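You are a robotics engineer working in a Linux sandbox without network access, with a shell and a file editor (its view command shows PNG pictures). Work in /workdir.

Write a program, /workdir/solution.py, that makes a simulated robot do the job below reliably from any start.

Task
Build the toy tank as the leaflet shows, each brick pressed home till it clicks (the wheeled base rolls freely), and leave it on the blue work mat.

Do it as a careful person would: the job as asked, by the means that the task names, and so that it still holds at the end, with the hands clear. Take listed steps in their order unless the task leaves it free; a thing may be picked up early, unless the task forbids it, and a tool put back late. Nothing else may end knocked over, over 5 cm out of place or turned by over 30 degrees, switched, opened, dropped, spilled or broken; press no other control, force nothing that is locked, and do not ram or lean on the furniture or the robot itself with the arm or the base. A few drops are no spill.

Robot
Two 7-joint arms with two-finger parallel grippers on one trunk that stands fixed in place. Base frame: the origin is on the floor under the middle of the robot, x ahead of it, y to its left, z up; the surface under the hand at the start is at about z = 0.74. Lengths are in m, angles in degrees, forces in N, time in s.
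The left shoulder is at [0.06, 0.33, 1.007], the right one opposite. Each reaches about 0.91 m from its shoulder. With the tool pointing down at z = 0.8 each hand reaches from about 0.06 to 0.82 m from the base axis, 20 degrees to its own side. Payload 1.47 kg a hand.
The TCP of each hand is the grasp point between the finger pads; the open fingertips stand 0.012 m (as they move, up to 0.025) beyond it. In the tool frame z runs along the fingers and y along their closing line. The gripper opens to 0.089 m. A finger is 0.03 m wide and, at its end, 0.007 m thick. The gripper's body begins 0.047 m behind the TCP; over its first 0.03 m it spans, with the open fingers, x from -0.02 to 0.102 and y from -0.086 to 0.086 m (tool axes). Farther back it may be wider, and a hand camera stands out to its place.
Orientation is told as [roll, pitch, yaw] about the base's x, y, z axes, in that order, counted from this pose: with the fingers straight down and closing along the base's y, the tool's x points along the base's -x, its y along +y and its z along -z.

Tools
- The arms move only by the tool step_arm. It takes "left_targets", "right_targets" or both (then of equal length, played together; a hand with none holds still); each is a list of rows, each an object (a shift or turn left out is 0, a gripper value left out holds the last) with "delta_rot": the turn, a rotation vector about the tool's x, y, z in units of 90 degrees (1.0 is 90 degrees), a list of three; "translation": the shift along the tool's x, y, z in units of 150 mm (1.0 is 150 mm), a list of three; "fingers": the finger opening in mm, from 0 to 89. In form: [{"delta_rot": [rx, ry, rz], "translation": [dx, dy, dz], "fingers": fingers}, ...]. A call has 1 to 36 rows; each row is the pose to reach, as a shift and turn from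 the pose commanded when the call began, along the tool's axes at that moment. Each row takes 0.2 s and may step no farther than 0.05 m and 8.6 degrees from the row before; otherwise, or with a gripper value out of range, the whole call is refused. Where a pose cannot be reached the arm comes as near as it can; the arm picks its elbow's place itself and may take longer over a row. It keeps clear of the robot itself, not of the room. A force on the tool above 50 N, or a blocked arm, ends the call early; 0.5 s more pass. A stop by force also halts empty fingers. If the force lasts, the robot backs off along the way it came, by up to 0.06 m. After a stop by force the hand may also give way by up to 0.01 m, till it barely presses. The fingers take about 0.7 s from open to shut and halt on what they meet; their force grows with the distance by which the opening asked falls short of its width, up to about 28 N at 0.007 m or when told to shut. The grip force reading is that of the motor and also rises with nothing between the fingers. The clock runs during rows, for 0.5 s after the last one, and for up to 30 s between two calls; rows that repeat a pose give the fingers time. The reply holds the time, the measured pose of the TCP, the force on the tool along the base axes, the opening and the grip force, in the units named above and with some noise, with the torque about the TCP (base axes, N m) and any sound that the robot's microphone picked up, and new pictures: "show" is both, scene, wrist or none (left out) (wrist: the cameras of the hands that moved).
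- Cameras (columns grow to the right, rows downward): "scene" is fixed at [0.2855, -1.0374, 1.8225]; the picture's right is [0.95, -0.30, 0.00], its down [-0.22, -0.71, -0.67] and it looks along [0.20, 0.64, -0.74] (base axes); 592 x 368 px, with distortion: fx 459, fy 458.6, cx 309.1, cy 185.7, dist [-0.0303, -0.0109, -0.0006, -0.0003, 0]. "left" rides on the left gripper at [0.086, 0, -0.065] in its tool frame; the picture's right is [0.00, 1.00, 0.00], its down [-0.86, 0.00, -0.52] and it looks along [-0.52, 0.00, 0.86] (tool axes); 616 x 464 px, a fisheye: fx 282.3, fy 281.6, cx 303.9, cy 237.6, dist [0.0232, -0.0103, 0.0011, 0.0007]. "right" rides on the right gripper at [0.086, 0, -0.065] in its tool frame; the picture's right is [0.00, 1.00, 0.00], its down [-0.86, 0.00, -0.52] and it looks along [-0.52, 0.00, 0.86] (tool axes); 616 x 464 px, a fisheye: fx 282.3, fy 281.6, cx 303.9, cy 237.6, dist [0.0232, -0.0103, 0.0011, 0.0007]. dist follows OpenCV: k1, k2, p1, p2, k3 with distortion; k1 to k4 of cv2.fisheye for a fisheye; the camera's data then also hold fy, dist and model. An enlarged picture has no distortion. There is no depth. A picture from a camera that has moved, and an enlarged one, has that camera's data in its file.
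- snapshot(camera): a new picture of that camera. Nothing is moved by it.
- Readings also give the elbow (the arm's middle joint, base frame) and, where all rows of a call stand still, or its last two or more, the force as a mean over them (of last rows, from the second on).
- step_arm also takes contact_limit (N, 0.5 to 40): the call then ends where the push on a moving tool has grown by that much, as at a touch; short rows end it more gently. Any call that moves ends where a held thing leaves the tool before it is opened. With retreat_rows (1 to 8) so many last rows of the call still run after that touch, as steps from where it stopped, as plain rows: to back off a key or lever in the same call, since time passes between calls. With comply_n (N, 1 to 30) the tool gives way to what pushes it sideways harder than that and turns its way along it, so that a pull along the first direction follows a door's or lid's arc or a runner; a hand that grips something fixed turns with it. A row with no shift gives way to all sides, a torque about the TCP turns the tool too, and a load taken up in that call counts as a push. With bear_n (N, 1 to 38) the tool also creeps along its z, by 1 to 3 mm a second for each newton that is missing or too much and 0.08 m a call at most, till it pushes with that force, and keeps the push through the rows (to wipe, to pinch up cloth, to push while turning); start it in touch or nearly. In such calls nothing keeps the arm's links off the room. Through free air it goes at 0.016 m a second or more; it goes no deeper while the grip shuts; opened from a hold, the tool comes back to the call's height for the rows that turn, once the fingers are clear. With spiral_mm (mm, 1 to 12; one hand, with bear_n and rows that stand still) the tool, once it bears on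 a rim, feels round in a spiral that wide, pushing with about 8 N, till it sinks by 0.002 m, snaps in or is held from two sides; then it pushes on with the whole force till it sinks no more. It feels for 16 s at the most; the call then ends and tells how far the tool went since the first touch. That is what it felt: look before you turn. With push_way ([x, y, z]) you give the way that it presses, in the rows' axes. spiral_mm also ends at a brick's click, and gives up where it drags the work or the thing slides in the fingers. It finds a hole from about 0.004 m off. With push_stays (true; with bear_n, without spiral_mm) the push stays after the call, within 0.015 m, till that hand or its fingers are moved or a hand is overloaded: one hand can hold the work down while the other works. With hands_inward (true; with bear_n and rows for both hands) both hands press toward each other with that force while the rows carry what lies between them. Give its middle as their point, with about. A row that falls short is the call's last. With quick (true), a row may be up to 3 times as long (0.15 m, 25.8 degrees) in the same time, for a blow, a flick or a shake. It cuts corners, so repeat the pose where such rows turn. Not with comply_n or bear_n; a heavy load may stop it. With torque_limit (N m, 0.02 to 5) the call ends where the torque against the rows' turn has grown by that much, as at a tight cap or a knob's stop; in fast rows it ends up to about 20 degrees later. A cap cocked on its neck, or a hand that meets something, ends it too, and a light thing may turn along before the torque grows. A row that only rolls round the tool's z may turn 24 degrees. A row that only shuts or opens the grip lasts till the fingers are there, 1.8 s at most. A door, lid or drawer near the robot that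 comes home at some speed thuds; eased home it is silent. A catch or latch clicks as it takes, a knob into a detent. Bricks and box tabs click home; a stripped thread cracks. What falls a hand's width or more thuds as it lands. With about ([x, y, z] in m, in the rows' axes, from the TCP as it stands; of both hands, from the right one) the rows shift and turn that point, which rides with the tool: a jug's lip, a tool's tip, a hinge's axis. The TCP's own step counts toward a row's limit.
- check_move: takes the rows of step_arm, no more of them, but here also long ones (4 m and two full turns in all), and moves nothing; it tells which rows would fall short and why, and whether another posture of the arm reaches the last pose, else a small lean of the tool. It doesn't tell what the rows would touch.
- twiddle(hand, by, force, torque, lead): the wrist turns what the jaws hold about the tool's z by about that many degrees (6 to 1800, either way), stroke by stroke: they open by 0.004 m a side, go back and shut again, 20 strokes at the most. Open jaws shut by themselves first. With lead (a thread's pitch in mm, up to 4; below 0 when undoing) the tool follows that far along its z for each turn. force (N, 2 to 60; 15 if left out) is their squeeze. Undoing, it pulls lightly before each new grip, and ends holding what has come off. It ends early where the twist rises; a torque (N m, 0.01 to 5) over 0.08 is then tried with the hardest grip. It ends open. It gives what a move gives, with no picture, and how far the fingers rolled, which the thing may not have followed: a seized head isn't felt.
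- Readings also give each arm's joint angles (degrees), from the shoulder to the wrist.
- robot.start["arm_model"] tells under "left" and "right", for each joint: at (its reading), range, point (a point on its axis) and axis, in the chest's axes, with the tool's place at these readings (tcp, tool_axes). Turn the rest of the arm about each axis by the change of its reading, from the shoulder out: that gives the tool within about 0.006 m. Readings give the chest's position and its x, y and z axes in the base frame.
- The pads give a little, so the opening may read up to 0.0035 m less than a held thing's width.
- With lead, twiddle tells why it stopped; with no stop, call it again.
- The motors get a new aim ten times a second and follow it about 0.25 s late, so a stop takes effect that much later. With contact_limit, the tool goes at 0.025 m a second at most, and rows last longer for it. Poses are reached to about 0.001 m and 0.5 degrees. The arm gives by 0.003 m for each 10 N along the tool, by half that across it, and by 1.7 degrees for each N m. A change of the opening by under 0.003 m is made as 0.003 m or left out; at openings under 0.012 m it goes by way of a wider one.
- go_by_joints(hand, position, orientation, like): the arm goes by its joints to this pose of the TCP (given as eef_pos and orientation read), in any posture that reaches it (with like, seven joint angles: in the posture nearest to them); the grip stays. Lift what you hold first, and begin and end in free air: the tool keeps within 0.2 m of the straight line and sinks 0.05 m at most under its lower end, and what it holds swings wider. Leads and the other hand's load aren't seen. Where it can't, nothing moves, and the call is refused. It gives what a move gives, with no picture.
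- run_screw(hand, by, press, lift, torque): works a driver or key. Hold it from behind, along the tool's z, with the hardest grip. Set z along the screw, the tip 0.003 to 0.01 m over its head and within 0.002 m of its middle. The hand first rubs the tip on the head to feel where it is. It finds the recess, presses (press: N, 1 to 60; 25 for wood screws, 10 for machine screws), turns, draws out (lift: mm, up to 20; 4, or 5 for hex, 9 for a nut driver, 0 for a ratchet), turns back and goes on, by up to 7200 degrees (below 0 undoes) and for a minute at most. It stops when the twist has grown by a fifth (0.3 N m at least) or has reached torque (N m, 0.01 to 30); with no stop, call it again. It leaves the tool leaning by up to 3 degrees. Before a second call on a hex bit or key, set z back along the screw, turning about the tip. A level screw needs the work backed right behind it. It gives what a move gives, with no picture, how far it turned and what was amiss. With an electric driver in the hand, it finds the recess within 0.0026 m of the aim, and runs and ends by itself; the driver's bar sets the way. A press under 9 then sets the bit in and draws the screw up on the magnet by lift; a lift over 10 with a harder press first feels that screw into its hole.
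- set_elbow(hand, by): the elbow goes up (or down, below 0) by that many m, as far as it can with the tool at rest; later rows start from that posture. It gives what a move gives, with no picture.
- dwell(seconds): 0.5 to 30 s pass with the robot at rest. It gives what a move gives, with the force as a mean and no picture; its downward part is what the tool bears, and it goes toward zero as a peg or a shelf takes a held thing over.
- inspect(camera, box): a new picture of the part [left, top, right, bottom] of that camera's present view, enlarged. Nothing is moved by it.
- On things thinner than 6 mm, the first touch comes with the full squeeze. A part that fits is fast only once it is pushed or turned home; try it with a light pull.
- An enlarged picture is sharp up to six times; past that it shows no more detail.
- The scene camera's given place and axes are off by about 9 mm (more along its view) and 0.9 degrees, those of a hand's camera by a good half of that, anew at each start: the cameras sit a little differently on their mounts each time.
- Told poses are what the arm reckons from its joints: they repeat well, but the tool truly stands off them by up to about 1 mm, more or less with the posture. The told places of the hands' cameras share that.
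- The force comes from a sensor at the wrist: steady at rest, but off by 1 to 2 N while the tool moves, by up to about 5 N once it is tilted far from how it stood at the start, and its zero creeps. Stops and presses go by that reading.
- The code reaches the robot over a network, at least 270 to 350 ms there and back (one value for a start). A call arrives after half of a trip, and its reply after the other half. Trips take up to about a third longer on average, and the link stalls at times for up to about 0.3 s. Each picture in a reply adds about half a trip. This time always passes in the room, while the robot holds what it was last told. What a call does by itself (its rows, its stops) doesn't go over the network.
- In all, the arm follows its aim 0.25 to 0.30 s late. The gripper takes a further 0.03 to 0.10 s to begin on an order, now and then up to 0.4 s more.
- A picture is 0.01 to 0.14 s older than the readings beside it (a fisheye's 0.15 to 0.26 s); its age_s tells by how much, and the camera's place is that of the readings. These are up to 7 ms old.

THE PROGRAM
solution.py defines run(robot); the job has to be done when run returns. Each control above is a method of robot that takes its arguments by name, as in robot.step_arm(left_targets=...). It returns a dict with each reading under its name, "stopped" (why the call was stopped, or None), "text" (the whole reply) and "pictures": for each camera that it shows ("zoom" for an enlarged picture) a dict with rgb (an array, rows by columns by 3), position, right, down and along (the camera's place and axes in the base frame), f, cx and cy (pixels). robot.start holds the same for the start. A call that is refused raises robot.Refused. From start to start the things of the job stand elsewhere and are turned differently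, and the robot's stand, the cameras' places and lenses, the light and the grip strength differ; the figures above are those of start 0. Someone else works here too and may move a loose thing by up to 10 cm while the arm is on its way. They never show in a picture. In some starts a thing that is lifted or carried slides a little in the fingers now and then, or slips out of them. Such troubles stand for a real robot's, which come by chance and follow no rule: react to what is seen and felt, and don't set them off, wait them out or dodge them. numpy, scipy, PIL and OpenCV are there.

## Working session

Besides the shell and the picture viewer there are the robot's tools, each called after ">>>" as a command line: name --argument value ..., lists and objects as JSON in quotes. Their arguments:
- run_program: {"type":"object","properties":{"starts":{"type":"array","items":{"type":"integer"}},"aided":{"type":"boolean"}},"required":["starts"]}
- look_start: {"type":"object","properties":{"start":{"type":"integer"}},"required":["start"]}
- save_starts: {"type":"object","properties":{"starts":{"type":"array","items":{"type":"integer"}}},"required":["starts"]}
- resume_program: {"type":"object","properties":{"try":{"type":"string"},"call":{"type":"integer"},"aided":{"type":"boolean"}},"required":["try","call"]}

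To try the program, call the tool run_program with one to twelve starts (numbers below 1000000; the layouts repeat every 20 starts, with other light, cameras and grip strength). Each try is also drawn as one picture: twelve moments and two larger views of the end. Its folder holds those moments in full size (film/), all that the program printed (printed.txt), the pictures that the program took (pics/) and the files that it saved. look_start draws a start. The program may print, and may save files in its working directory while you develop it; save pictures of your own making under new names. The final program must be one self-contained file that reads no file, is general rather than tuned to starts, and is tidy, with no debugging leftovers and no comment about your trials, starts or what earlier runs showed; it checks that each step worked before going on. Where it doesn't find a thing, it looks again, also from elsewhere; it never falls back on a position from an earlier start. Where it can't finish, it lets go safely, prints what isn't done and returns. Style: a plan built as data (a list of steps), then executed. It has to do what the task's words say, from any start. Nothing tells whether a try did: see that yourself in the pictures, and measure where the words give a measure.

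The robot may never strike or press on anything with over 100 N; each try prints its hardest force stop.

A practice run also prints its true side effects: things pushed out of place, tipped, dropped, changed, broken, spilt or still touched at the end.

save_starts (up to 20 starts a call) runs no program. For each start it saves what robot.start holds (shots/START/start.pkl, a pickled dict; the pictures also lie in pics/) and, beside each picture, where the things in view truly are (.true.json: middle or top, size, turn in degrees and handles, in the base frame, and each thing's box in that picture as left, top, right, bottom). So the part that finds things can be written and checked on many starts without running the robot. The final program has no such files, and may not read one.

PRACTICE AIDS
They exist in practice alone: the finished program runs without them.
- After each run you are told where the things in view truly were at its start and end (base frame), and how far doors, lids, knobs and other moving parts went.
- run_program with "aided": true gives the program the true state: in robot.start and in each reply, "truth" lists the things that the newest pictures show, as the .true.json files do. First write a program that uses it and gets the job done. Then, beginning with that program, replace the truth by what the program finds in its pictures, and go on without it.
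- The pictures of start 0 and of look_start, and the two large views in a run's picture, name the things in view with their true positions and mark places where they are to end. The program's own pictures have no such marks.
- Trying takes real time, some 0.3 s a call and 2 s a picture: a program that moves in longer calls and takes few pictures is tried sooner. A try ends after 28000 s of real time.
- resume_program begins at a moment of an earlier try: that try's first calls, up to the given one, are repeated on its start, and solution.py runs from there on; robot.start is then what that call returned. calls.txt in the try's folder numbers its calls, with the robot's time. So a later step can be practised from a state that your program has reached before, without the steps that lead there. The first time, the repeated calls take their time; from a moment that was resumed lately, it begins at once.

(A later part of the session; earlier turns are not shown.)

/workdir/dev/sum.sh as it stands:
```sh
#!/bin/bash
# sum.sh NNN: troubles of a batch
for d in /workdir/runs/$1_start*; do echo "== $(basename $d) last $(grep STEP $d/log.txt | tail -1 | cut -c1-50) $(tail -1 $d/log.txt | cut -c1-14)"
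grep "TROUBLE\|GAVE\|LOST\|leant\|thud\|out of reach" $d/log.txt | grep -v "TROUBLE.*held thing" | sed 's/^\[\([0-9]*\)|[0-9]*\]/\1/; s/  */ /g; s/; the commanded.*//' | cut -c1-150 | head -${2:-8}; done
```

>>> run_program --starts '[73,75,88,92,74,76,77,78,79,80,81,83]'

```text
start 73: the program ran to its end; ended at 1391 s after 691 calls; force stops 0; side effects: none; picture: runs/061_start73/film.png
truly, at the start (base frame, m): blue work mat top [0.55, -0.15, 0.742], turned -90.0 degrees; dark grey wheeled base middle [0.597, -0.446, 0.758], turned -46.0 degrees; black two-by-six building plate middle [0.371, 0.051, 0.745], turned -123.0 degrees; black two-by-six building plate middle [0.358, -0.157, 0.745], turned 93.0 degrees; black two-by-six building plate middle [0.42, -0.3, 0.746], turned 6.0 degrees; green two-by-six brick middle [0.664, 0.249, 0.752], turned 102.0 degrees; green two-by-six brick middle [0.481, 0.117, 0.752], turned 82.0 degrees; yellow round brick middle [0.535, 0.029, 0.752], turned -28.0 degrees; yellow round brick middle [0.419, -0.579, 0.752], turned -152.0 degrees; green two-by-four sloped brick middle [0.419, 0.316, 0.752], turned 150.0 degrees; beige two-by-four building plate middle [0.47, -0.578, 0.745], turned 83.0 degrees; grey round brick middle [0.386, -0.075, 0.752], turned 100.0 degrees; light green two-by-four sloped brick middle [0.65, -0.3, 0.753], turned 0.0 degrees; light green two-by-four brick middle [0.385, 0.147, 0.752], turned 158.0 degrees; brown round brick middle [0.326, -0.277, 0.752], turned -44.0 degrees; dark grey one-by-eight brick middle [0.381, -0.431, 0.752], turned -5.0 degrees
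truly, at the end (base frame, m): blue work mat top [0.55, -0.15, 0.742], turned -90.0 degrees; dark grey wheeled base middle [0.53, -0.143, 0.76], turned -69.0 degrees; black two-by-six building plate middle [0.547, -0.187, 0.779], turned -159.0 degrees; black two-by-six building plate middle [0.53, -0.143, 0.779], turned 21.0 degrees; black two-by-six building plate middle [0.513, -0.098, 0.779], turned 21.0 degrees; green two-by-six brick middle [0.554, -0.116, 0.792], turned 111.0 degrees; green two-by-six brick middle [0.495, -0.139, 0.792], turned 111.0 degrees; yellow round brick middle [0.587, -0.181, 0.792], turned -37.0 degrees; yellow round brick middle [0.513, -0.209, 0.792], turned -102.0 degrees; green two-by-four sloped brick middle [0.547, -0.187, 0.792], turned -69.0 degrees; beige two-by-four building plate middle [0.513, -0.098, 0.805], turned -159.0 degrees; grey round brick middle [0.537, -0.183, 0.811], turned 91.0 degrees; light green two-by-four sloped brick middle [0.536, -0.157, 0.811], turned -69.0 degrees; light green two-by-four brick middle [0.525, -0.128, 0.811], turned -159.0 degrees; brown round brick middle [0.513, -0.098, 0.818], turned 21.0 degrees; dark grey one-by-eight brick middle [0.534, -0.175, 0.83], turned 111.0 degrees
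The tank stands on the mat, and all 19 parts clicked home.

start 75: the program ran to its end; ended at 1789 s after 926 calls; force stops 0; side effects: none; picture: runs/061_start75/film.png
truly, at the start (base frame, m): blue work mat top [0.6, -0.05, 0.742], turned -90.0 degrees; dark grey wheeled base middle [0.668, -0.403, 0.758], turned 129.0 degrees; black two-by-six building plate middle [0.666, 0.136, 0.745], turned 159.0 degrees; black two-by-six building plate middle [0.423, -0.084, 0.745], turned 66.0 degrees; black two-by-six building plate middle [0.481, -0.329, 0.745], turned -90.0 degrees; green two-by-six brick middle [0.439, 0.423, 0.752], turned -74.0 degrees; green two-by-six brick middle [0.551, 0.218, 0.752], turned 45.0 degrees; yellow round brick middle [0.437, 0.042, 0.752], turned -123.0 degrees; yellow round brick middle [0.384, -0.3, 0.752], turned 145.0 degrees; green two-by-four sloped brick middle [0.623, 0.356, 0.752], turned 5.0 degrees; beige two-by-four building plate middle [0.55, -0.486, 0.745], turned -109.0 degrees; grey round brick middle [0.391, 0.136, 0.752], turned 159.0 degrees; light green two-by-four sloped brick middle [0.598, -0.262, 0.752], turned 104.0 degrees; light green two-by-four brick middle [0.452, 0.321, 0.752], turned -99.0 degrees; brown round brick middle [0.477, -0.463, 0.752], turned 22.0 degrees; dark grey one-by-eight brick middle [0.425, -0.313, 0.752], turned 92.0 degrees
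truly, at the end (base frame, m): blue work mat top [0.6, -0.05, 0.742], turned -90.0 degrees; dark grey wheeled base middle [0.595, -0.073, 0.76], turned 114.0 degrees; black two-by-six building plate middle [0.615, -0.117, 0.779], turned 24.0 degrees; black two-by-six building plate middle [0.576, -0.029, 0.779], turned 24.0 degrees; black two-by-six building plate middle [0.595, -0.073, 0.779], turned -156.0 degrees; green two-by-six brick middle [0.618, -0.046, 0.792], turned -66.0 degrees; green two-by-six brick middle [0.559, -0.072, 0.792], turned 114.0 degrees; yellow round brick middle [0.654, -0.108, 0.792], turned -145.0 degrees; yellow round brick middle [0.581, -0.141, 0.792], turned 169.0 degrees; green two-by-four sloped brick middle [0.615, -0.117, 0.792], turned -66.0 degrees; beige two-by-four building plate middle [0.576, -0.029, 0.805], turned -156.0 degrees; grey round brick middle [0.604, -0.113, 0.811], turned -177.0 degrees; light green two-by-four sloped brick middle [0.602, -0.088, 0.811], turned -66.0 degrees; light green two-by-four brick middle [0.589, -0.059, 0.811], turned 24.0 degrees; brown round brick middle [0.576, -0.029, 0.818], turned 114.0 degrees; dark grey one-by-eight brick middle [0.601, -0.106, 0.831], turned 114.0 degrees
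The tank stands on the mat, and all 19 parts clicked home.

start 88: the program ran to its end; ended at 1456 s after 767 calls; force stops 0; side effects: none; picture: runs/061_start88/film.png
truly, at the start (base frame, m): blue work mat top [0.5, -0.1, 0.742], turned -90.0 degrees; dark grey wheeled base middle [0.652, -0.411, 0.758], turned -26.0 degrees; black two-by-six building plate middle [0.617, 0.111, 0.745], turned 67.0 degrees; black two-by-six building plate middle [0.37, 0.051, 0.745], turned -118.0 degrees; black two-by-six building plate middle [0.332, -0.233, 0.745], turned -145.0 degrees; green two-by-six brick middle [0.452, 0.184, 0.752], turned -8.0 degrees; green two-by-six brick middle [0.5, 0.104, 0.752], turned -19.0 degrees; yellow round brick middle [0.287, 0.136, 0.752], turned -134.0 degrees; yellow round brick middle [0.453, -0.419, 0.752], turned -137.0 degrees; green two-by-four sloped brick middle [0.32, -0.093, 0.752], turned -110.0 degrees; beige two-by-four building plate middle [0.531, -0.535, 0.745], turned -128.0 degrees; grey round brick middle [0.477, 0.311, 0.752], turned -32.0 degrees; light green two-by-four sloped brick middle [0.512, -0.309, 0.752], turned 111.0 degrees; light green two-by-four brick middle [0.388, 0.398, 0.752], turned -110.0 degrees; brown round brick middle [0.4, -0.333, 0.752], turned 124.0 degrees; dark grey one-by-eight brick middle [0.373, -0.535, 0.752], turned -102.0 degrees
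truly, at the end (base frame, m): dark grey wheeled base middle [0.494, -0.122, 0.76], turned -64.0 degrees; black two-by-six building plate middle [0.515, -0.166, 0.779], turned 26.0 degrees; black two-by-six building plate middle [0.474, -0.079, 0.779], turned -154.0 degrees; black two-by-six building plate middle [0.494, -0.122, 0.779], turned -154.0 degrees; green two-by-six brick middle [0.516, -0.094, 0.792], turned 116.0 degrees; green two-by-six brick middle [0.459, -0.122, 0.792], turned 116.0 degrees; yellow round brick middle [0.555, -0.156, 0.792], turned -169.0 degrees; yellow round brick middle [0.483, -0.19, 0.792], turned -82.0 degrees; green two-by-four sloped brick middle [0.515, -0.166, 0.792], turned -64.0 degrees; beige two-by-four building plate middle [0.474, -0.079, 0.805], turned -154.0 degrees; grey round brick middle [0.505, -0.162, 0.811], turned -52.0 degrees; light green two-by-four sloped brick middle [0.501, -0.137, 0.811], turned -64.0 degrees; light green two-by-four brick middle [0.488, -0.108, 0.811], turned 26.0 degrees; brown round brick middle [0.474, -0.079, 0.818], turned -154.0 degrees; dark grey one-by-eight brick middle [0.501, -0.155, 0.831], turned 115.0 degrees; light green one-by-three brick middle [0.498, -0.112, 0.831], turned -64.0 degrees
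The tank stands on the mat, and all 19 parts clicked home.

start 92: the program ran to its end; ended at 1772 s after 917 calls; force stops 0; side effects: none; picture: runs/061_start92/film.png
truly, at the start (base frame, m): blue work mat top [0.65, -0.1, 0.742], turned -90.0 degrees; dark grey wheeled base middle [0.769, -0.469, 0.758], turned -42.0 degrees; black two-by-six building plate middle [0.726, 0.189, 0.745], turned -3.0 degrees; black two-by-six building plate middle [0.61, 0.047, 0.747], turned 10.0 degrees; black two-by-six building plate middle [0.505, -0.309, 0.745], turned -7.0 degrees; green two-by-six brick middle [0.847, 0.259, 0.752], turned -118.0 degrees; green two-by-six brick middle [0.613, 0.232, 0.752], turned -126.0 degrees; yellow round brick middle [0.611, 0.138, 0.752], turned 78.0 degrees; yellow round brick middle [0.445, -0.185, 0.752], turned -45.0 degrees; green two-by-four sloped brick middle [0.506, 0.197, 0.752], turned -58.0 degrees; beige two-by-four building plate middle [0.623, -0.352, 0.745], turned 24.0 degrees; grey round brick middle [0.689, 0.111, 0.752], turned 133.0 degrees; light green two-by-four sloped brick middle [0.448, -0.08, 0.752], turned 155.0 degrees; light green two-by-four brick middle [0.591, 0.36, 0.752], turned 26.0 degrees; brown round brick middle [0.505, -0.217, 0.752], turned 83.0 degrees; dark grey one-by-eight brick middle [0.584, -0.517, 0.752], turned 55.0 degrees
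truly, at the end (base frame, m): blue work mat top [0.65, -0.1, 0.742], turned -90.0 degrees; dark grey wheeled base middle [0.636, -0.122, 0.76], turned -68.0 degrees; black two-by-six building plate middle [0.654, -0.167, 0.779], turned -158.0 degrees; black two-by-six building plate middle [0.618, -0.078, 0.779], turned -158.0 degrees; black two-by-six building plate middle [0.636, -0.122, 0.779], turned 22.0 degrees; green two-by-six brick middle [0.659, -0.095, 0.792], turned -68.0 degrees; green two-by-six brick middle [0.6, -0.12, 0.792], turned -68.0 degrees; yellow round brick middle [0.694, -0.159, 0.792], turned 70.0 degrees; yellow round brick middle [0.62, -0.189, 0.792], turned 8.0 degrees; green two-by-four sloped brick middle [0.654, -0.167, 0.792], turned -68.0 degrees; beige two-by-four building plate middle [0.618, -0.078, 0.805], turned 22.0 degrees; grey round brick middle [0.644, -0.162, 0.811], turned 124.0 degrees; light green two-by-four sloped brick middle [0.642, -0.137, 0.811], turned -68.0 degrees; light green two-by-four brick middle [0.63, -0.108, 0.811], turned 22.0 degrees; brown round brick middle [0.618, -0.078, 0.818], turned 22.0 degrees; dark grey one-by-eight brick middle [0.641, -0.155, 0.83], turned 112.0 degrees
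The tank stands on the mat, and all 19 parts clicked home.

start 74: the program ran to its end; ended at 1544 s after 818 calls; force stops 0; side effects: none; picture: runs/061_start74/film.png
truly, at the start (base frame, m): blue work mat top [0.55, -0.15, 0.742], turned -90.0 degrees; dark grey wheeled base middle [0.608, -0.423, 0.758], turned -177.0 degrees; black two-by-six building plate middle [0.617, 0.083, 0.745], turned 89.0 degrees; black two-by-six building plate middle [0.383, 0.043, 0.745], turned -83.0 degrees; black two-by-six building plate middle [0.383, -0.511, 0.745], turned 24.0 degrees; green two-by-six brick middle [0.512, 0.37, 0.752], turned -50.0 degrees; green two-by-six brick middle [0.383, 0.325, 0.752], turned 6.0 degrees; yellow round brick middle [0.429, 0.273, 0.752], turned 70.0 degrees; yellow round brick middle [0.357, -0.292, 0.752], turned -171.0 degrees; green two-by-four sloped brick middle [0.559, 0.224, 0.752], turned -57.0 degrees; beige two-by-four building plate middle [0.549, -0.321, 0.745], turned 42.0 degrees; grey round brick middle [0.348, 0.243, 0.752], turned 156.0 degrees; light green two-by-four sloped brick middle [0.395, -0.077, 0.752], turned 13.0 degrees; light green two-by-four brick middle [0.721, 0.196, 0.752], turned -64.0 degrees; brown round brick middle [0.566, -0.515, 0.752], turned 129.0 degrees; dark grey one-by-eight brick middle [0.465, -0.309, 0.753], turned 73.0 degrees
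truly, at the end (base frame, m): blue work mat top [0.55, -0.15, 0.742], turned -90.0 degrees; dark grey wheeled base middle [0.561, -0.114, 0.76], turned -68.0 degrees; black two-by-six building plate middle [0.58, -0.158, 0.779], turned 22.0 degrees; black two-by-six building plate middle [0.543, -0.069, 0.779], turned -158.0 degrees; black two-by-six building plate middle [0.561, -0.114, 0.779], turned 22.0 degrees; green two-by-six brick middle [0.585, -0.087, 0.792], turned 112.0 degrees; green two-by-six brick middle [0.526, -0.111, 0.792], turned 112.0 degrees; yellow round brick middle [0.62, -0.15, 0.792], turned 48.0 degrees; yellow round brick middle [0.546, -0.181, 0.792], turned -149.0 degrees; green two-by-four sloped brick middle [0.58, -0.158, 0.792], turned -68.0 degrees; beige two-by-four building plate middle [0.543, -0.069, 0.805], turned 22.0 degrees; grey round brick middle [0.569, -0.154, 0.811], turned 133.0 degrees; light green two-by-four sloped brick middle [0.567, -0.128, 0.811], turned -68.0 degrees; light green two-by-four brick middle [0.555, -0.099, 0.811], turned 22.0 degrees; brown round brick middle [0.543, -0.069, 0.818], turned -68.0 degrees; dark grey one-by-eight brick middle [0.566, -0.146, 0.831], turned 112.0 degrees
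The tank stands on the mat, and all 19 parts clicked home.

start 76: the program ran to its end; ended at 1612 s after 878 calls; force stops 0; side effects: none; picture: runs/061_start76/film.png
truly, at the start (base frame, m): blue work mat top [0.6, -0.1, 0.742], turned -90.0 degrees; dark grey wheeled base middle [0.651, -0.408, 0.758], turned 25.0 degrees; black two-by-six building plate middle [0.57, 0.38, 0.745], turned -111.0 degrees; black two-by-six building plate middle [0.808, 0.155, 0.745], turned 173.0 degrees; black two-by-six building plate middle [0.658, -0.265, 0.747], turned 80.0 degrees; green two-by-six brick middle [0.594, 0.191, 0.752], turned -91.0 degrees; green two-by-six brick middle [0.5, 0.159, 0.752], turned -171.0 degrees; yellow round brick middle [0.409, 0.046, 0.752], turned -76.0 degrees; yellow round brick middle [0.487, -0.302, 0.752], turned 30.0 degrees; green two-by-four sloped brick middle [0.517, 0.082, 0.752], turned -99.0 degrees; beige two-by-four building plate middle [0.455, -0.582, 0.745], turned 169.0 degrees; grey round brick middle [0.433, 0.005, 0.752], turned 35.0 degrees; light green two-by-four sloped brick middle [0.423, -0.278, 0.752], turned 30.0 degrees; light green two-by-four brick middle [0.438, 0.243, 0.752], turned 81.0 degrees; brown round brick middle [0.614, -0.545, 0.752], turned 174.0 degrees; dark grey one-by-eight brick middle [0.513, -0.476, 0.752], turned -89.0 degrees
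truly, at the end (base frame, m): blue work mat top [0.6, -0.1, 0.742], turned -90.0 degrees; dark grey wheeled base middle [0.583, -0.078, 0.76], turned 116.0 degrees; black two-by-six building plate middle [0.562, -0.035, 0.779], turned -154.0 degrees; black two-by-six building plate middle [0.604, -0.121, 0.779], turned -154.0 degrees; black two-by-six building plate middle [0.583, -0.078, 0.779], turned 26.0 degrees; green two-by-six brick middle [0.604, -0.05, 0.792], turned -64.0 degrees; green two-by-six brick middle [0.547, -0.078, 0.792], turned -64.0 degrees; yellow round brick middle [0.643, -0.111, 0.792], turned -95.0 degrees; yellow round brick middle [0.571, -0.146, 0.792], turned 56.0 degrees; green two-by-four sloped brick middle [0.604, -0.121, 0.792], turned -64.0 degrees; beige two-by-four building plate middle [0.562, -0.035, 0.805], turned -154.0 degrees; grey round brick middle [0.593, -0.118, 0.811], turned 16.0 degrees; light green two-by-four sloped brick middle [0.59, -0.093, 0.811], turned -64.0 degrees; light green two-by-four brick middle [0.576, -0.064, 0.811], turned -154.0 degrees; brown round brick middle [0.562, -0.035, 0.818], turned -64.0 degrees; dark grey one-by-eight brick middle [0.589, -0.11, 0.831], turned 116.0 degrees
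The tank stands on the mat, and all 19 parts clicked home.

start 77: the program ran to its end; ended at 1460 s after 760 calls; force stops 0; side effects: none; picture: runs/061_start77/film.png
truly, at the start (base frame, m): blue work mat top [0.55, -0.1, 0.742], turned -90.0 degrees; dark grey wheeled base middle [0.571, -0.479, 0.758], turned -87.0 degrees; black two-by-six building plate middle [0.422, 0.058, 0.747], turned 130.0 degrees; black two-by-six building plate middle [0.55, 0.061, 0.745], turned -5.0 degrees; black two-by-six building plate middle [0.396, -0.272, 0.745], turned -166.0 degrees; green two-by-six brick middle [0.718, 0.172, 0.752], turned 43.0 degrees; green two-by-six brick middle [0.519, 0.354, 0.752], turned 160.0 degrees; yellow round brick middle [0.35, -0.093, 0.752], turned -116.0 degrees; yellow round brick middle [0.399, -0.113, 0.752], turned 118.0 degrees; green two-by-four sloped brick middle [0.38, 0.168, 0.752], turned -136.0 degrees; beige two-by-four building plate middle [0.504, -0.295, 0.745], turned 55.0 degrees; grey round brick middle [0.613, 0.173, 0.752], turned -168.0 degrees; light green two-by-four sloped brick middle [0.393, -0.531, 0.752], turned -77.0 degrees; light green two-by-four brick middle [0.44, 0.274, 0.752], turned -148.0 degrees; brown round brick middle [0.407, -0.465, 0.752], turned -46.0 degrees; dark grey one-by-eight brick middle [0.465, -0.42, 0.752], turned 88.0 degrees
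truly, at the end (base frame, m): dark grey wheeled base middle [0.53, -0.106, 0.76], turned -67.0 degrees; black two-by-six building plate middle [0.511, -0.062, 0.779], turned 23.0 degrees; black two-by-six building plate middle [0.549, -0.151, 0.779], turned 23.0 degrees; black two-by-six building plate middle [0.53, -0.106, 0.779], turned -157.0 degrees; green two-by-six brick middle [0.553, -0.079, 0.792], turned 113.0 degrees; green two-by-six brick middle [0.495, -0.104, 0.792], turned -67.0 degrees; yellow round brick middle [0.515, -0.174, 0.792], turned -138.0 degrees; yellow round brick middle [0.589, -0.142, 0.792], turned -9.0 degrees; green two-by-four sloped brick middle [0.549, -0.151, 0.792], turned -67.0 degrees; beige two-by-four building plate middle [0.511, -0.062, 0.805], turned 23.0 degrees; grey round brick middle [0.539, -0.146, 0.811], turned 170.0 degrees; light green two-by-four sloped brick middle [0.537, -0.121, 0.811], turned -67.0 degrees; light green two-by-four brick middle [0.524, -0.092, 0.811], turned -157.0 degrees; brown round brick middle [0.511, -0.062, 0.818], turned 113.0 degrees; dark grey one-by-eight brick middle [0.536, -0.139, 0.831], turned -67.0 degrees; light green one-by-three brick middle [0.535, -0.096, 0.831], turned 113.0 degrees
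The tank stands on the mat, and all 19 parts clicked home.

start 78: the program ran to its end; ended at 1321 s after 730 calls; force stops 0; side effects: none; picture: runs/061_start78/film.png
truly, at the start (base frame, m): blue work mat top [0.5, -0.1, 0.742], turned -90.0 degrees; dark grey wheeled base middle [0.615, -0.508, 0.758], turned 112.0 degrees; black two-by-six building plate middle [0.459, 0.104, 0.745], turned -66.0 degrees; black two-by-six building plate middle [0.439, 0.231, 0.745], turned -177.0 degrees; black two-by-six building plate middle [0.417, -0.442, 0.745], turned 73.0 degrees; green two-by-six brick middle [0.366, 0.349, 0.752], turned -151.0 degrees; green two-by-six brick middle [0.564, 0.085, 0.752], turned -25.0 degrees; yellow round brick middle [0.351, 0.151, 0.752], turned -48.0 degrees; yellow round brick middle [0.434, -0.348, 0.752], turned -81.0 degrees; green two-by-four sloped brick middle [0.333, 0.242, 0.752], turned 3.0 degrees; beige two-by-four building plate middle [0.334, -0.502, 0.745], turned -107.0 degrees; grey round brick middle [0.279, -0.044, 0.752], turned 112.0 degrees; light green two-by-four sloped brick middle [0.542, -0.292, 0.752], turned 170.0 degrees; light green two-by-four brick middle [0.624, 0.281, 0.752], turned 136.0 degrees; brown round brick middle [0.492, -0.412, 0.752], turned -115.0 degrees; dark grey one-by-eight brick middle [0.357, -0.163, 0.753], turned 46.0 degrees
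truly, at the end (base frame, m): dark grey wheeled base middle [0.483, -0.117, 0.76], turned 116.0 degrees; black two-by-six building plate middle [0.462, -0.074, 0.779], turned -154.0 degrees; black two-by-six building plate middle [0.504, -0.16, 0.779], turned -154.0 degrees; black two-by-six building plate middle [0.483, -0.117, 0.779], turned -154.0 degrees; green two-by-six brick middle [0.505, -0.089, 0.792], turned -64.0 degrees; green two-by-six brick middle [0.448, -0.117, 0.792], turned -64.0 degrees; yellow round brick middle [0.544, -0.15, 0.792], turned -82.0 degrees; yellow round brick middle [0.472, -0.185, 0.792], turned -55.0 degrees; green two-by-four sloped brick middle [0.504, -0.16, 0.792], turned -64.0 degrees; beige two-by-four building plate middle [0.462, -0.074, 0.805], turned 26.0 degrees; grey round brick middle [0.494, -0.156, 0.811], turned 93.0 degrees; light green two-by-four sloped brick middle [0.49, -0.131, 0.811], turned -64.0 degrees; light green two-by-four brick middle [0.476, -0.103, 0.811], turned -154.0 degrees; brown round brick middle [0.462, -0.074, 0.818], turned 26.0 degrees; dark grey one-by-eight brick middle [0.49, -0.149, 0.831], turned -64.0 degrees; light green one-by-three brick middle [0.487, -0.106, 0.831], turned 116.0 degrees
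The tank stands on the mat, and all 19 parts clicked home.

start 79: the program ran to its end; ended at 1478 s after 751 calls; force stops 0; side effects: none; picture: runs/061_start79/film.png
truly, at the start (base frame, m): blue work mat top [0.65, -0.2, 0.742], turned -90.0 degrees; dark grey wheeled base middle [0.72, -0.576, 0.758], turned 86.0 degrees; black two-by-six building plate middle [0.633, 0.218, 0.745], turned 87.0 degrees; black two-by-six building plate middle [0.626, 0.065, 0.745], turned 146.0 degrees; black two-by-six building plate middle [0.742, -0.408, 0.745], turned 93.0 degrees; green two-by-six brick middle [0.731, 0.234, 0.752], turned -136.0 degrees; green two-by-six brick middle [0.5, -0.154, 0.753], turned -64.0 degrees; yellow round brick middle [0.547, 0.219, 0.752], turned -57.0 degrees; yellow round brick middle [0.605, -0.514, 0.752], turned 136.0 degrees; green two-by-four sloped brick middle [0.484, -0.014, 0.752], turned -174.0 degrees; beige two-by-four building plate middle [0.598, -0.615, 0.745], turned 125.0 degrees; grey round brick middle [0.483, -0.075, 0.752], turned 136.0 degrees; light green two-by-four sloped brick middle [0.488, -0.405, 0.752], turned 39.0 degrees; light green two-by-four brick middle [0.484, 0.183, 0.752], turned -116.0 degrees; brown round brick middle [0.481, -0.311, 0.752], turned -79.0 degrees; dark grey one-by-eight brick middle [0.597, -0.418, 0.752], turned -153.0 degrees
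truly, at the end (base frame, m): blue work mat top [0.65, -0.2, 0.742], turned -90.0 degrees; dark grey wheeled base middle [0.661, -0.197, 0.76], turned 102.0 degrees; black two-by-six building plate middle [0.671, -0.243, 0.779], turned 12.0 degrees; black two-by-six building plate middle [0.651, -0.15, 0.779], turned -168.0 degrees; black two-by-six building plate middle [0.661, -0.197, 0.779], turned -168.0 degrees; green two-by-six brick middle [0.689, -0.174, 0.792], turned -78.0 degrees; green two-by-six brick middle [0.626, -0.188, 0.792], turned 102.0 degrees; yellow round brick middle [0.712, -0.243, 0.792], turned -76.0 degrees; yellow round brick middle [0.634, -0.26, 0.792], turned 164.0 degrees; green two-by-four sloped brick middle [0.671, -0.243, 0.792], turned -78.0 degrees; beige two-by-four building plate middle [0.651, -0.15, 0.805], turned -168.0 degrees; grey round brick middle [0.662, -0.237, 0.811], turned 118.0 degrees; light green two-by-four sloped brick middle [0.664, -0.212, 0.811], turned -78.0 degrees; light green two-by-four brick middle [0.658, -0.181, 0.811], turned 12.0 degrees; brown round brick middle [0.651, -0.15, 0.818], turned -168.0 degrees; dark grey one-by-eight brick middle [0.66, -0.229, 0.831], turned -78.0 degrees
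The tank stands on the mat, and all 19 parts clicked home.

start 80: the program ran to its end; ended at 1694 s after 894 calls; force stops 0; side effects: none; picture: runs/061_start80/film.png
truly, at the start (base frame, m): blue work mat top [0.55, -0.05, 0.742], turned -90.0 degrees; dark grey wheeled base middle [0.597, -0.353, 0.758], turned -108.0 degrees; black two-by-six building plate middle [0.627, 0.261, 0.745], turned -118.0 degrees; black two-by-six building plate middle [0.474, 0.16, 0.745], turned -174.0 degrees; black two-by-six building plate middle [0.407, -0.54, 0.745], turned -137.0 degrees; green two-by-six brick middle [0.494, 0.366, 0.752], turned 10.0 degrees; green two-by-six brick middle [0.46, 0.25, 0.752], turned -108.0 degrees; yellow round brick middle [0.404, 0.291, 0.752], turned 81.0 degrees; yellow round brick middle [0.372, -0.111, 0.752], turned 147.0 degrees; green two-by-four sloped brick middle [0.758, 0.2, 0.752], turned 133.0 degrees; beige two-by-four building plate middle [0.468, -0.423, 0.745], turned 150.0 degrees; grey round brick middle [0.586, 0.146, 0.752], turned -159.0 degrees; light green two-by-four sloped brick middle [0.365, 0.051, 0.752], turned -152.0 degrees; light green two-by-four brick middle [0.499, 0.54, 0.752], turned -86.0 degrees; brown round brick middle [0.567, -0.241, 0.752], turned 120.0 degrees; dark grey one-by-eight brick middle [0.383, -0.33, 0.752], turned 70.0 degrees
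truly, at the end (base frame, m): dark grey wheeled base middle [0.536, -0.074, 0.76], turned -64.0 degrees; black two-by-six building plate middle [0.557, -0.117, 0.779], turned -154.0 degrees; black two-by-six building plate middle [0.514, -0.031, 0.779], turned -154.0 degrees; black two-by-six building plate middle [0.536, -0.074, 0.779], turned -154.0 degrees; green two-by-six brick middle [0.557, -0.045, 0.792], turned 117.0 degrees; green two-by-six brick middle [0.5, -0.074, 0.792], turned -63.0 degrees; yellow round brick middle [0.597, -0.106, 0.792], turned 63.0 degrees; yellow round brick middle [0.525, -0.142, 0.792], turned 99.0 degrees; green two-by-four sloped brick middle [0.557, -0.117, 0.792], turned -64.0 degrees; beige two-by-four building plate middle [0.515, -0.031, 0.805], turned -154.0 degrees; grey round brick middle [0.547, -0.113, 0.811], turned -176.0 degrees; light green two-by-four sloped brick middle [0.543, -0.088, 0.811], turned -64.0 degrees; light green two-by-four brick middle [0.529, -0.06, 0.811], turned 26.0 degrees; brown round brick middle [0.515, -0.031, 0.818], turned -153.0 degrees; dark grey one-by-eight brick middle [0.543, -0.106, 0.831], turned 116.0 degrees; light green one-by-three brick middle [0.54, -0.063, 0.831], turned -63.0 degrees
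The tank stands on the mat, and all 19 parts clicked home.

start 81: the program ran to its end; ended at 1667 s after 871 calls; force stops 0; side effects: none; picture: runs/061_start81/film.png
truly, at the start (base frame, m): blue work mat top [0.6, 0.0, 0.742], turned -90.0 degrees; dark grey wheeled base middle [0.545, -0.279, 0.758], turned 31.0 degrees; black two-by-six building plate middle [0.599, 0.473, 0.745], turned -172.0 degrees; black two-by-six building plate middle [0.58, 0.204, 0.745], turned 60.0 degrees; black two-by-six building plate middle [0.409, -0.118, 0.745], turned 97.0 degrees; green two-by-six brick middle [0.696, 0.349, 0.752], turned 148.0 degrees; green two-by-six brick middle [0.449, 0.165, 0.752], turned 16.0 degrees; yellow round brick middle [0.417, 0.327, 0.752], turned 35.0 degrees; yellow round brick middle [0.461, -0.435, 0.752], turned 139.0 degrees; green two-by-four sloped brick middle [0.667, 0.224, 0.752], turned -134.0 degrees; beige two-by-four building plate middle [0.545, -0.45, 0.745], turned -152.0 degrees; grey round brick middle [0.487, 0.346, 0.752], turned -27.0 degrees; light green two-by-four sloped brick middle [0.711, -0.222, 0.752], turned -29.0 degrees; light green two-by-four brick middle [0.419, 0.417, 0.752], turned 110.0 degrees; brown round brick middle [0.436, -0.026, 0.752], turned 103.0 degrees; dark grey one-by-eight brick middle [0.42, -0.248, 0.752], turned 96.0 degrees
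truly, at the end (base frame, m): blue work mat top [0.6, 0.0, 0.742], turned -90.0 degrees; dark grey wheeled base middle [0.59, -0.015, 0.76], turned 122.0 degrees; black two-by-six building plate middle [0.615, -0.056, 0.779], turned -148.0 degrees; black two-by-six building plate middle [0.565, 0.026, 0.779], turned 32.0 degrees; black two-by-six building plate middle [0.59, -0.015, 0.779], turned 32.0 degrees; green two-by-six brick middle [0.609, 0.016, 0.792], turned -58.0 degrees; green two-by-six brick middle [0.554, -0.018, 0.792], turned 122.0 degrees; yellow round brick middle [0.654, -0.042, 0.792], turned 7.0 degrees; yellow round brick middle [0.585, -0.084, 0.792], turned -174.0 degrees; green two-by-four sloped brick middle [0.615, -0.056, 0.792], turned -58.0 degrees; beige two-by-four building plate middle [0.565, 0.026, 0.805], turned -148.0 degrees; grey round brick middle [0.604, -0.053, 0.811], turned -41.0 degrees; light green two-by-four sloped brick middle [0.599, -0.028, 0.811], turned -58.0 degrees; light green two-by-four brick middle [0.582, -0.001, 0.811], turned -148.0 degrees; brown round brick middle [0.565, 0.026, 0.818], turned 122.0 degrees; dark grey one-by-eight brick middle [0.6, -0.046, 0.831], turned 122.0 degrees
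The tank stands on the mat, and all 19 parts clicked home.

start 83: the program ran to its end; ended at 1487 s after 736 calls; force stops 0; side effects: none; picture: runs/061_start83/film.png
truly, at the start (base frame, m): blue work mat top [0.55, -0.15, 0.742], turned -90.0 degrees; dark grey wheeled base middle [0.654, -0.408, 0.758], turned 161.0 degrees; black two-by-six building plate middle [0.526, 0.368, 0.745], turned 159.0 degrees; black two-by-six building plate middle [0.533, 0.252, 0.745], turned -70.0 degrees; black two-by-six building plate middle [0.392, -0.118, 0.746], turned 36.0 degrees; green two-by-six brick middle [0.66, 0.2, 0.752], turned -171.0 degrees; green two-by-six brick middle [0.502, 0.076, 0.752], turned -94.0 degrees; yellow round brick middle [0.376, 0.229, 0.752], turned 95.0 degrees; yellow round brick middle [0.409, -0.511, 0.752], turned -36.0 degrees; green two-by-four sloped brick middle [0.456, 0.25, 0.752], turned 25.0 degrees; beige two-by-four building plate middle [0.494, -0.632, 0.745], turned -76.0 degrees; grey round brick middle [0.647, 0.253, 0.752], turned 128.0 degrees; light green two-by-four sloped brick middle [0.518, -0.351, 0.752], turned -172.0 degrees; light green two-by-four brick middle [0.427, 0.15, 0.752], turned 174.0 degrees; brown round brick middle [0.621, -0.537, 0.752], turned 52.0 degrees; dark grey one-by-eight brick middle [0.442, -0.318, 0.752], turned -58.0 degrees
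truly, at the end (base frame, m): dark grey wheeled base middle [0.528, -0.167, 0.76], turned 109.0 degrees; black two-by-six building plate middle [0.543, -0.213, 0.779], turned -161.0 degrees; black two-by-six building plate middle [0.512, -0.122, 0.779], turned -161.0 degrees; black two-by-six building plate middle [0.528, -0.167, 0.779], turned 19.0 degrees; green two-by-six brick middle [0.553, -0.142, 0.792], turned -71.0 degrees; green two-by-six brick middle [0.492, -0.162, 0.792], turned -71.0 degrees; yellow round brick middle [0.584, -0.208, 0.792], turned 68.0 degrees; yellow round brick middle [0.508, -0.233, 0.792], turned 13.0 degrees; green two-by-four sloped brick middle [0.543, -0.213, 0.792], turned -71.0 degrees; beige two-by-four building plate middle [0.512, -0.122, 0.805], turned 19.0 degrees; grey round brick middle [0.533, -0.208, 0.811], turned 116.0 degrees; light green two-by-four sloped brick middle [0.533, -0.183, 0.811], turned -71.0 degrees; light green two-by-four brick middle [0.523, -0.152, 0.811], turned -161.0 degrees; brown round brick middle [0.512, -0.122, 0.818], turned -161.0 degrees; dark grey one-by-eight brick middle [0.53, -0.2, 0.831], turned 109.0 degrees; light green one-by-three brick middle [0.533, -0.157, 0.83], turned -71.0 degrees
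The tank stands on the mat, and all 19 parts clicked home.
```

```bash
cd /workdir && sh dev/sum.sh 061 && grep -c "firm up" runs/061_*/log.txt | grep -v ":0"; grep -h "ERROR\|UNHEARD" runs/061_*/log.txt | head; for r in runs/061_start*; do awk '/\] site/{exit} /found .*round brick/{print}' $r/log.txt | grep -o "\(grey\|black\) round" | sort | uniq -c | tr '\n' ' '; echo; done
```

```text
== 061_start73 last [1331|1502] STEP 18 beige round plate [1378|1565] CH
652 TROUBLE the green slope was not gripped
== 061_start74 last [1475|1652] STEP 18 beige round plate [1527|1719] CH
== 061_start75 last [1724|1940] STEP 18 beige round plate [1779|1995]   
269 LOST wheeled base [ 682.5 -422.9 817.6] after 3.30 [-0.4 0.6 30. ] to tank None
724 LOST green 2x6 brick [464.2 151.8 799.9] after 9.50 [ 26.4 -271.8 29.8] to tank 266.57
1446 TROUBLE the light green 1x3 brick is not where it was
== 061_start76 last [1553|1675] STEP 18 beige round plate [1604|1741]   
371 LOST black 2x6 plate [412.6 129.8 797.6] after 2.80 [-0.4 -0.5 30.2] to tank 269.87
492 LOST black 2x6 plate [771.6 158.9 799.8] after 3.10 [ 0. 0.6 28.7] to tank 306.17
991 TROUBLE the light green slope is not where it was
== 061_start77 last [1403|1544] STEP 18 beige round plate [1453|1606]   
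== 061_start78 last [1261|1471] STEP 18 beige round plate [1316|1543]   
== 061_start79 last [1420|1629] STEP 18 beige round plate [1465|1693] CH
== 061_start80 last [1627|1754] STEP 18 beige round plate [1678|1815] CH
349 TROUBLE the black 2x6 plate is not where it was
== 061_start81 last [1603|1718] STEP 18 beige round plate [1659|1787]   
846 LOST yellow round brick [444.9 203.1 799.7] after 5.60 [ 28.4 -123.4 30.1] to tank 254.81
1247 LOST dark grey 1x8 brick [ 423.2 -275.8 800.7] after 3.40 [ 0.6 -0.7 29.9] to tank 309.35
== 061_start83 last [1431|1533] STEP 18 beige round plate [1473|1582] CH
603 TROUBLE the green 2x6 brick is not where it was
== 061_start88 last [1394|1586] STEP 18 beige round plate [1440|1640] CH
== 061_start92 last [1699|1924] STEP 18 beige round plate [1762|1979]   
233 TROUBLE the black 2x6 plate was not gripped
      2 black round       1 grey round 
      2 black round       1 grey round 
      2 black round       1 grey round 
      3 black round       1 grey round 
      2 black round       1 grey round 
      2 black round       1 grey round 
      2 black round       1 grey round 
      2 black round       1 grey round 
      3 black round       1 grey round 
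      2 black round       1 grey round 
      3 black round       1 grey round 
      2 black round       1 grey round 
```

View /workdir/runs/061_start73/film.png

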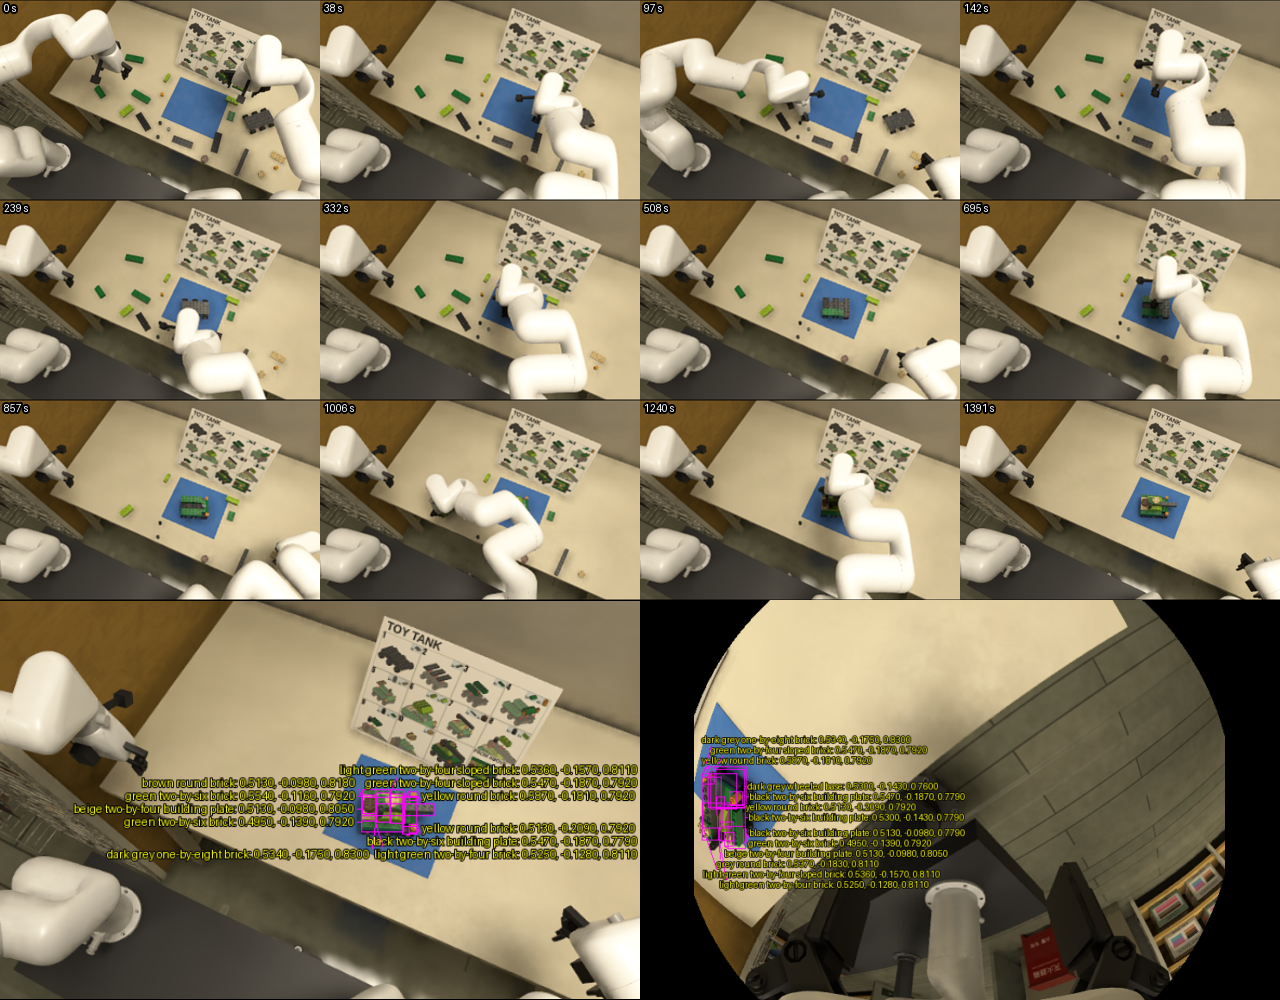

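```bash
cd /workdir && grep -B9 -A6 "TROUBLE" runs/061_start73/log.txt | grep -v "guess\|colour" | cut -c1-170; echo; grep -B7 -A3 "TROUBLE" runs/061_start92/log.txt | grep -v "guess\|colour"| cut -c1-170; for s in 76 81 88; do awk '/\] site/{exit} /found .*black round/{print}' runs/061_start$s/log.txt | cut -c1-100; echo; done
```

```text
[613|630]   table touch True 0.37 [ 0.4 -0.1  0.2]
[616|632]   gripped 63.60 63.60 27.80 [-0.18  0.32 -0.61  0.1   0.1  -0.12]
[626|642]   reply left stopped in row 13 (left hand): the force on the tool changed by as much as was asked; the commanded pose now lies on the row's line, as far along a
[630|645] fetch green slope [471.84  87.95] 0 79.60 7.37
[639|651]   elbow right -61.82 [ 243.  -231.  1219.9] [ 226.9 -216.8 1226.1]
[639|652]   close look green slope [ 0.44 -0.24 -0.48 -0.    0.15 -0.03] 0.78
[646|657]   reply right stopped in row 15 (right hand): the force on the tool changed by as much as was asked; the commanded pose now lies on the row's line, as far along
[646|657]   table touch True 0.27 [-0.2  0.2  0.6]
[649|659]   gripped 0.00 63.60 21.60 [ 0.89  0.07 -0.01  0.   -0.1   0.03]
[652|661] TROUBLE the green slope was not gripped

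[219|217] CHECKPOINT 0 call 137
[219|217] STEP 0 black 2x6 plate
[219|217] fetch black 2x6 plate [ 505.14 -310.13] 180 47.60 7.93
[222|220]   close look black 2x6 plate [-0.07 -1.2  -0.13 -0.06  0.01 -0.07] 0.84
[227|223]   reply right stopped in row 11 (right hand): the force on the tool changed by as much as was asked; the commanded pose now lies on the row's line, as far along
[227|223]   table touch True 0.12 [-0.3 -0.3  0.7]
[231|225]   gripped 0.00 31.60 22.20 [ 0.2  -0.39 -0.21  0.    0.   -0.02]
[233|226] TROUBLE the black 2x6 plate was not gripped
[126|122]   found 29 ('black round brick', array([455.64, 369.23, 740.32]), np.float64(-0.0))
[137|133]   found 34 ('black round brick', array([444.05, 423.59, 740.37]), np.float64(0.0))
[137|135]   found 35 ('black round brick', array([455.88, 368.43, 740.27]), np.float64(-0.0))

[118|114]   found 28 ('black round brick', array([475.2 , 469.87, 740.82]), np.float64(-0.0))
[118|120]   found 31 ('black round brick', array([475.7 , 258.98, 740.79]), np.float64(0.0))
[131|129]   found 34 ('black round brick', array([475.86, 468.41, 740.8 ]), np.float64(-0.0))

[126|124]   found 28 ('black round brick', array([302.2 ,  95.89, 739.77]), np.float64(0.0))
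[126|127]   found 30 ('black round brick', array([552.94, 190.15, 739.71]), np.float64(0.0))
[184|194]   found 50 ('black round brick', array([552.74, 189.1 , 739.74]), np.float64(0.0))
```

```bash
cd /workdir && grep -A60 "TROUBLE" runs/061_start73/log.txt | grep "found\|fetch\|shift\|hunt" | head -4 | cut -c1-150; grep -A60 "TROUBLE" runs/061_start92/log.txt | grep "found\|fetch\|shift\|hunt" | head -4| cut -c1-150; grep -h "TROUBLE.*not gripped" runs/0[456]*/log.txt | wc -l; grep -l "TROUBLE.*not gripped" runs/0[456]*/log.txt
```

```text
[665|673]   found 84 ('green slope', array([558.77, 135.63, 740.32]), np.float64(144.4))
[665|675]   found 85 None
[665|675] fetch green slope [558.77 135.63] 0 79.60 7.35
[725|738] fetch yellow round brick [ 420.58 -579.64] 180 31.60 7.47
[241|234]   found 60 ('black 2x6 plate', array([ 461.9 , -380.64,  740.17]), np.float64(86.2))
[241|236]   found 61 None
[241|236] fetch black 2x6 plate [ 461.9  -380.64] 180 47.60 7.98
[316|318] shift left black 2x6 plate [610.92  46.38] x 0 0
6
runs/055_start60/log.txt
runs/055_start65/log.txt
runs/055_start68/log.txt
runs/055_start70/log.txt
runs/061_start73/log.txt
runs/061_start92/log.txt
```

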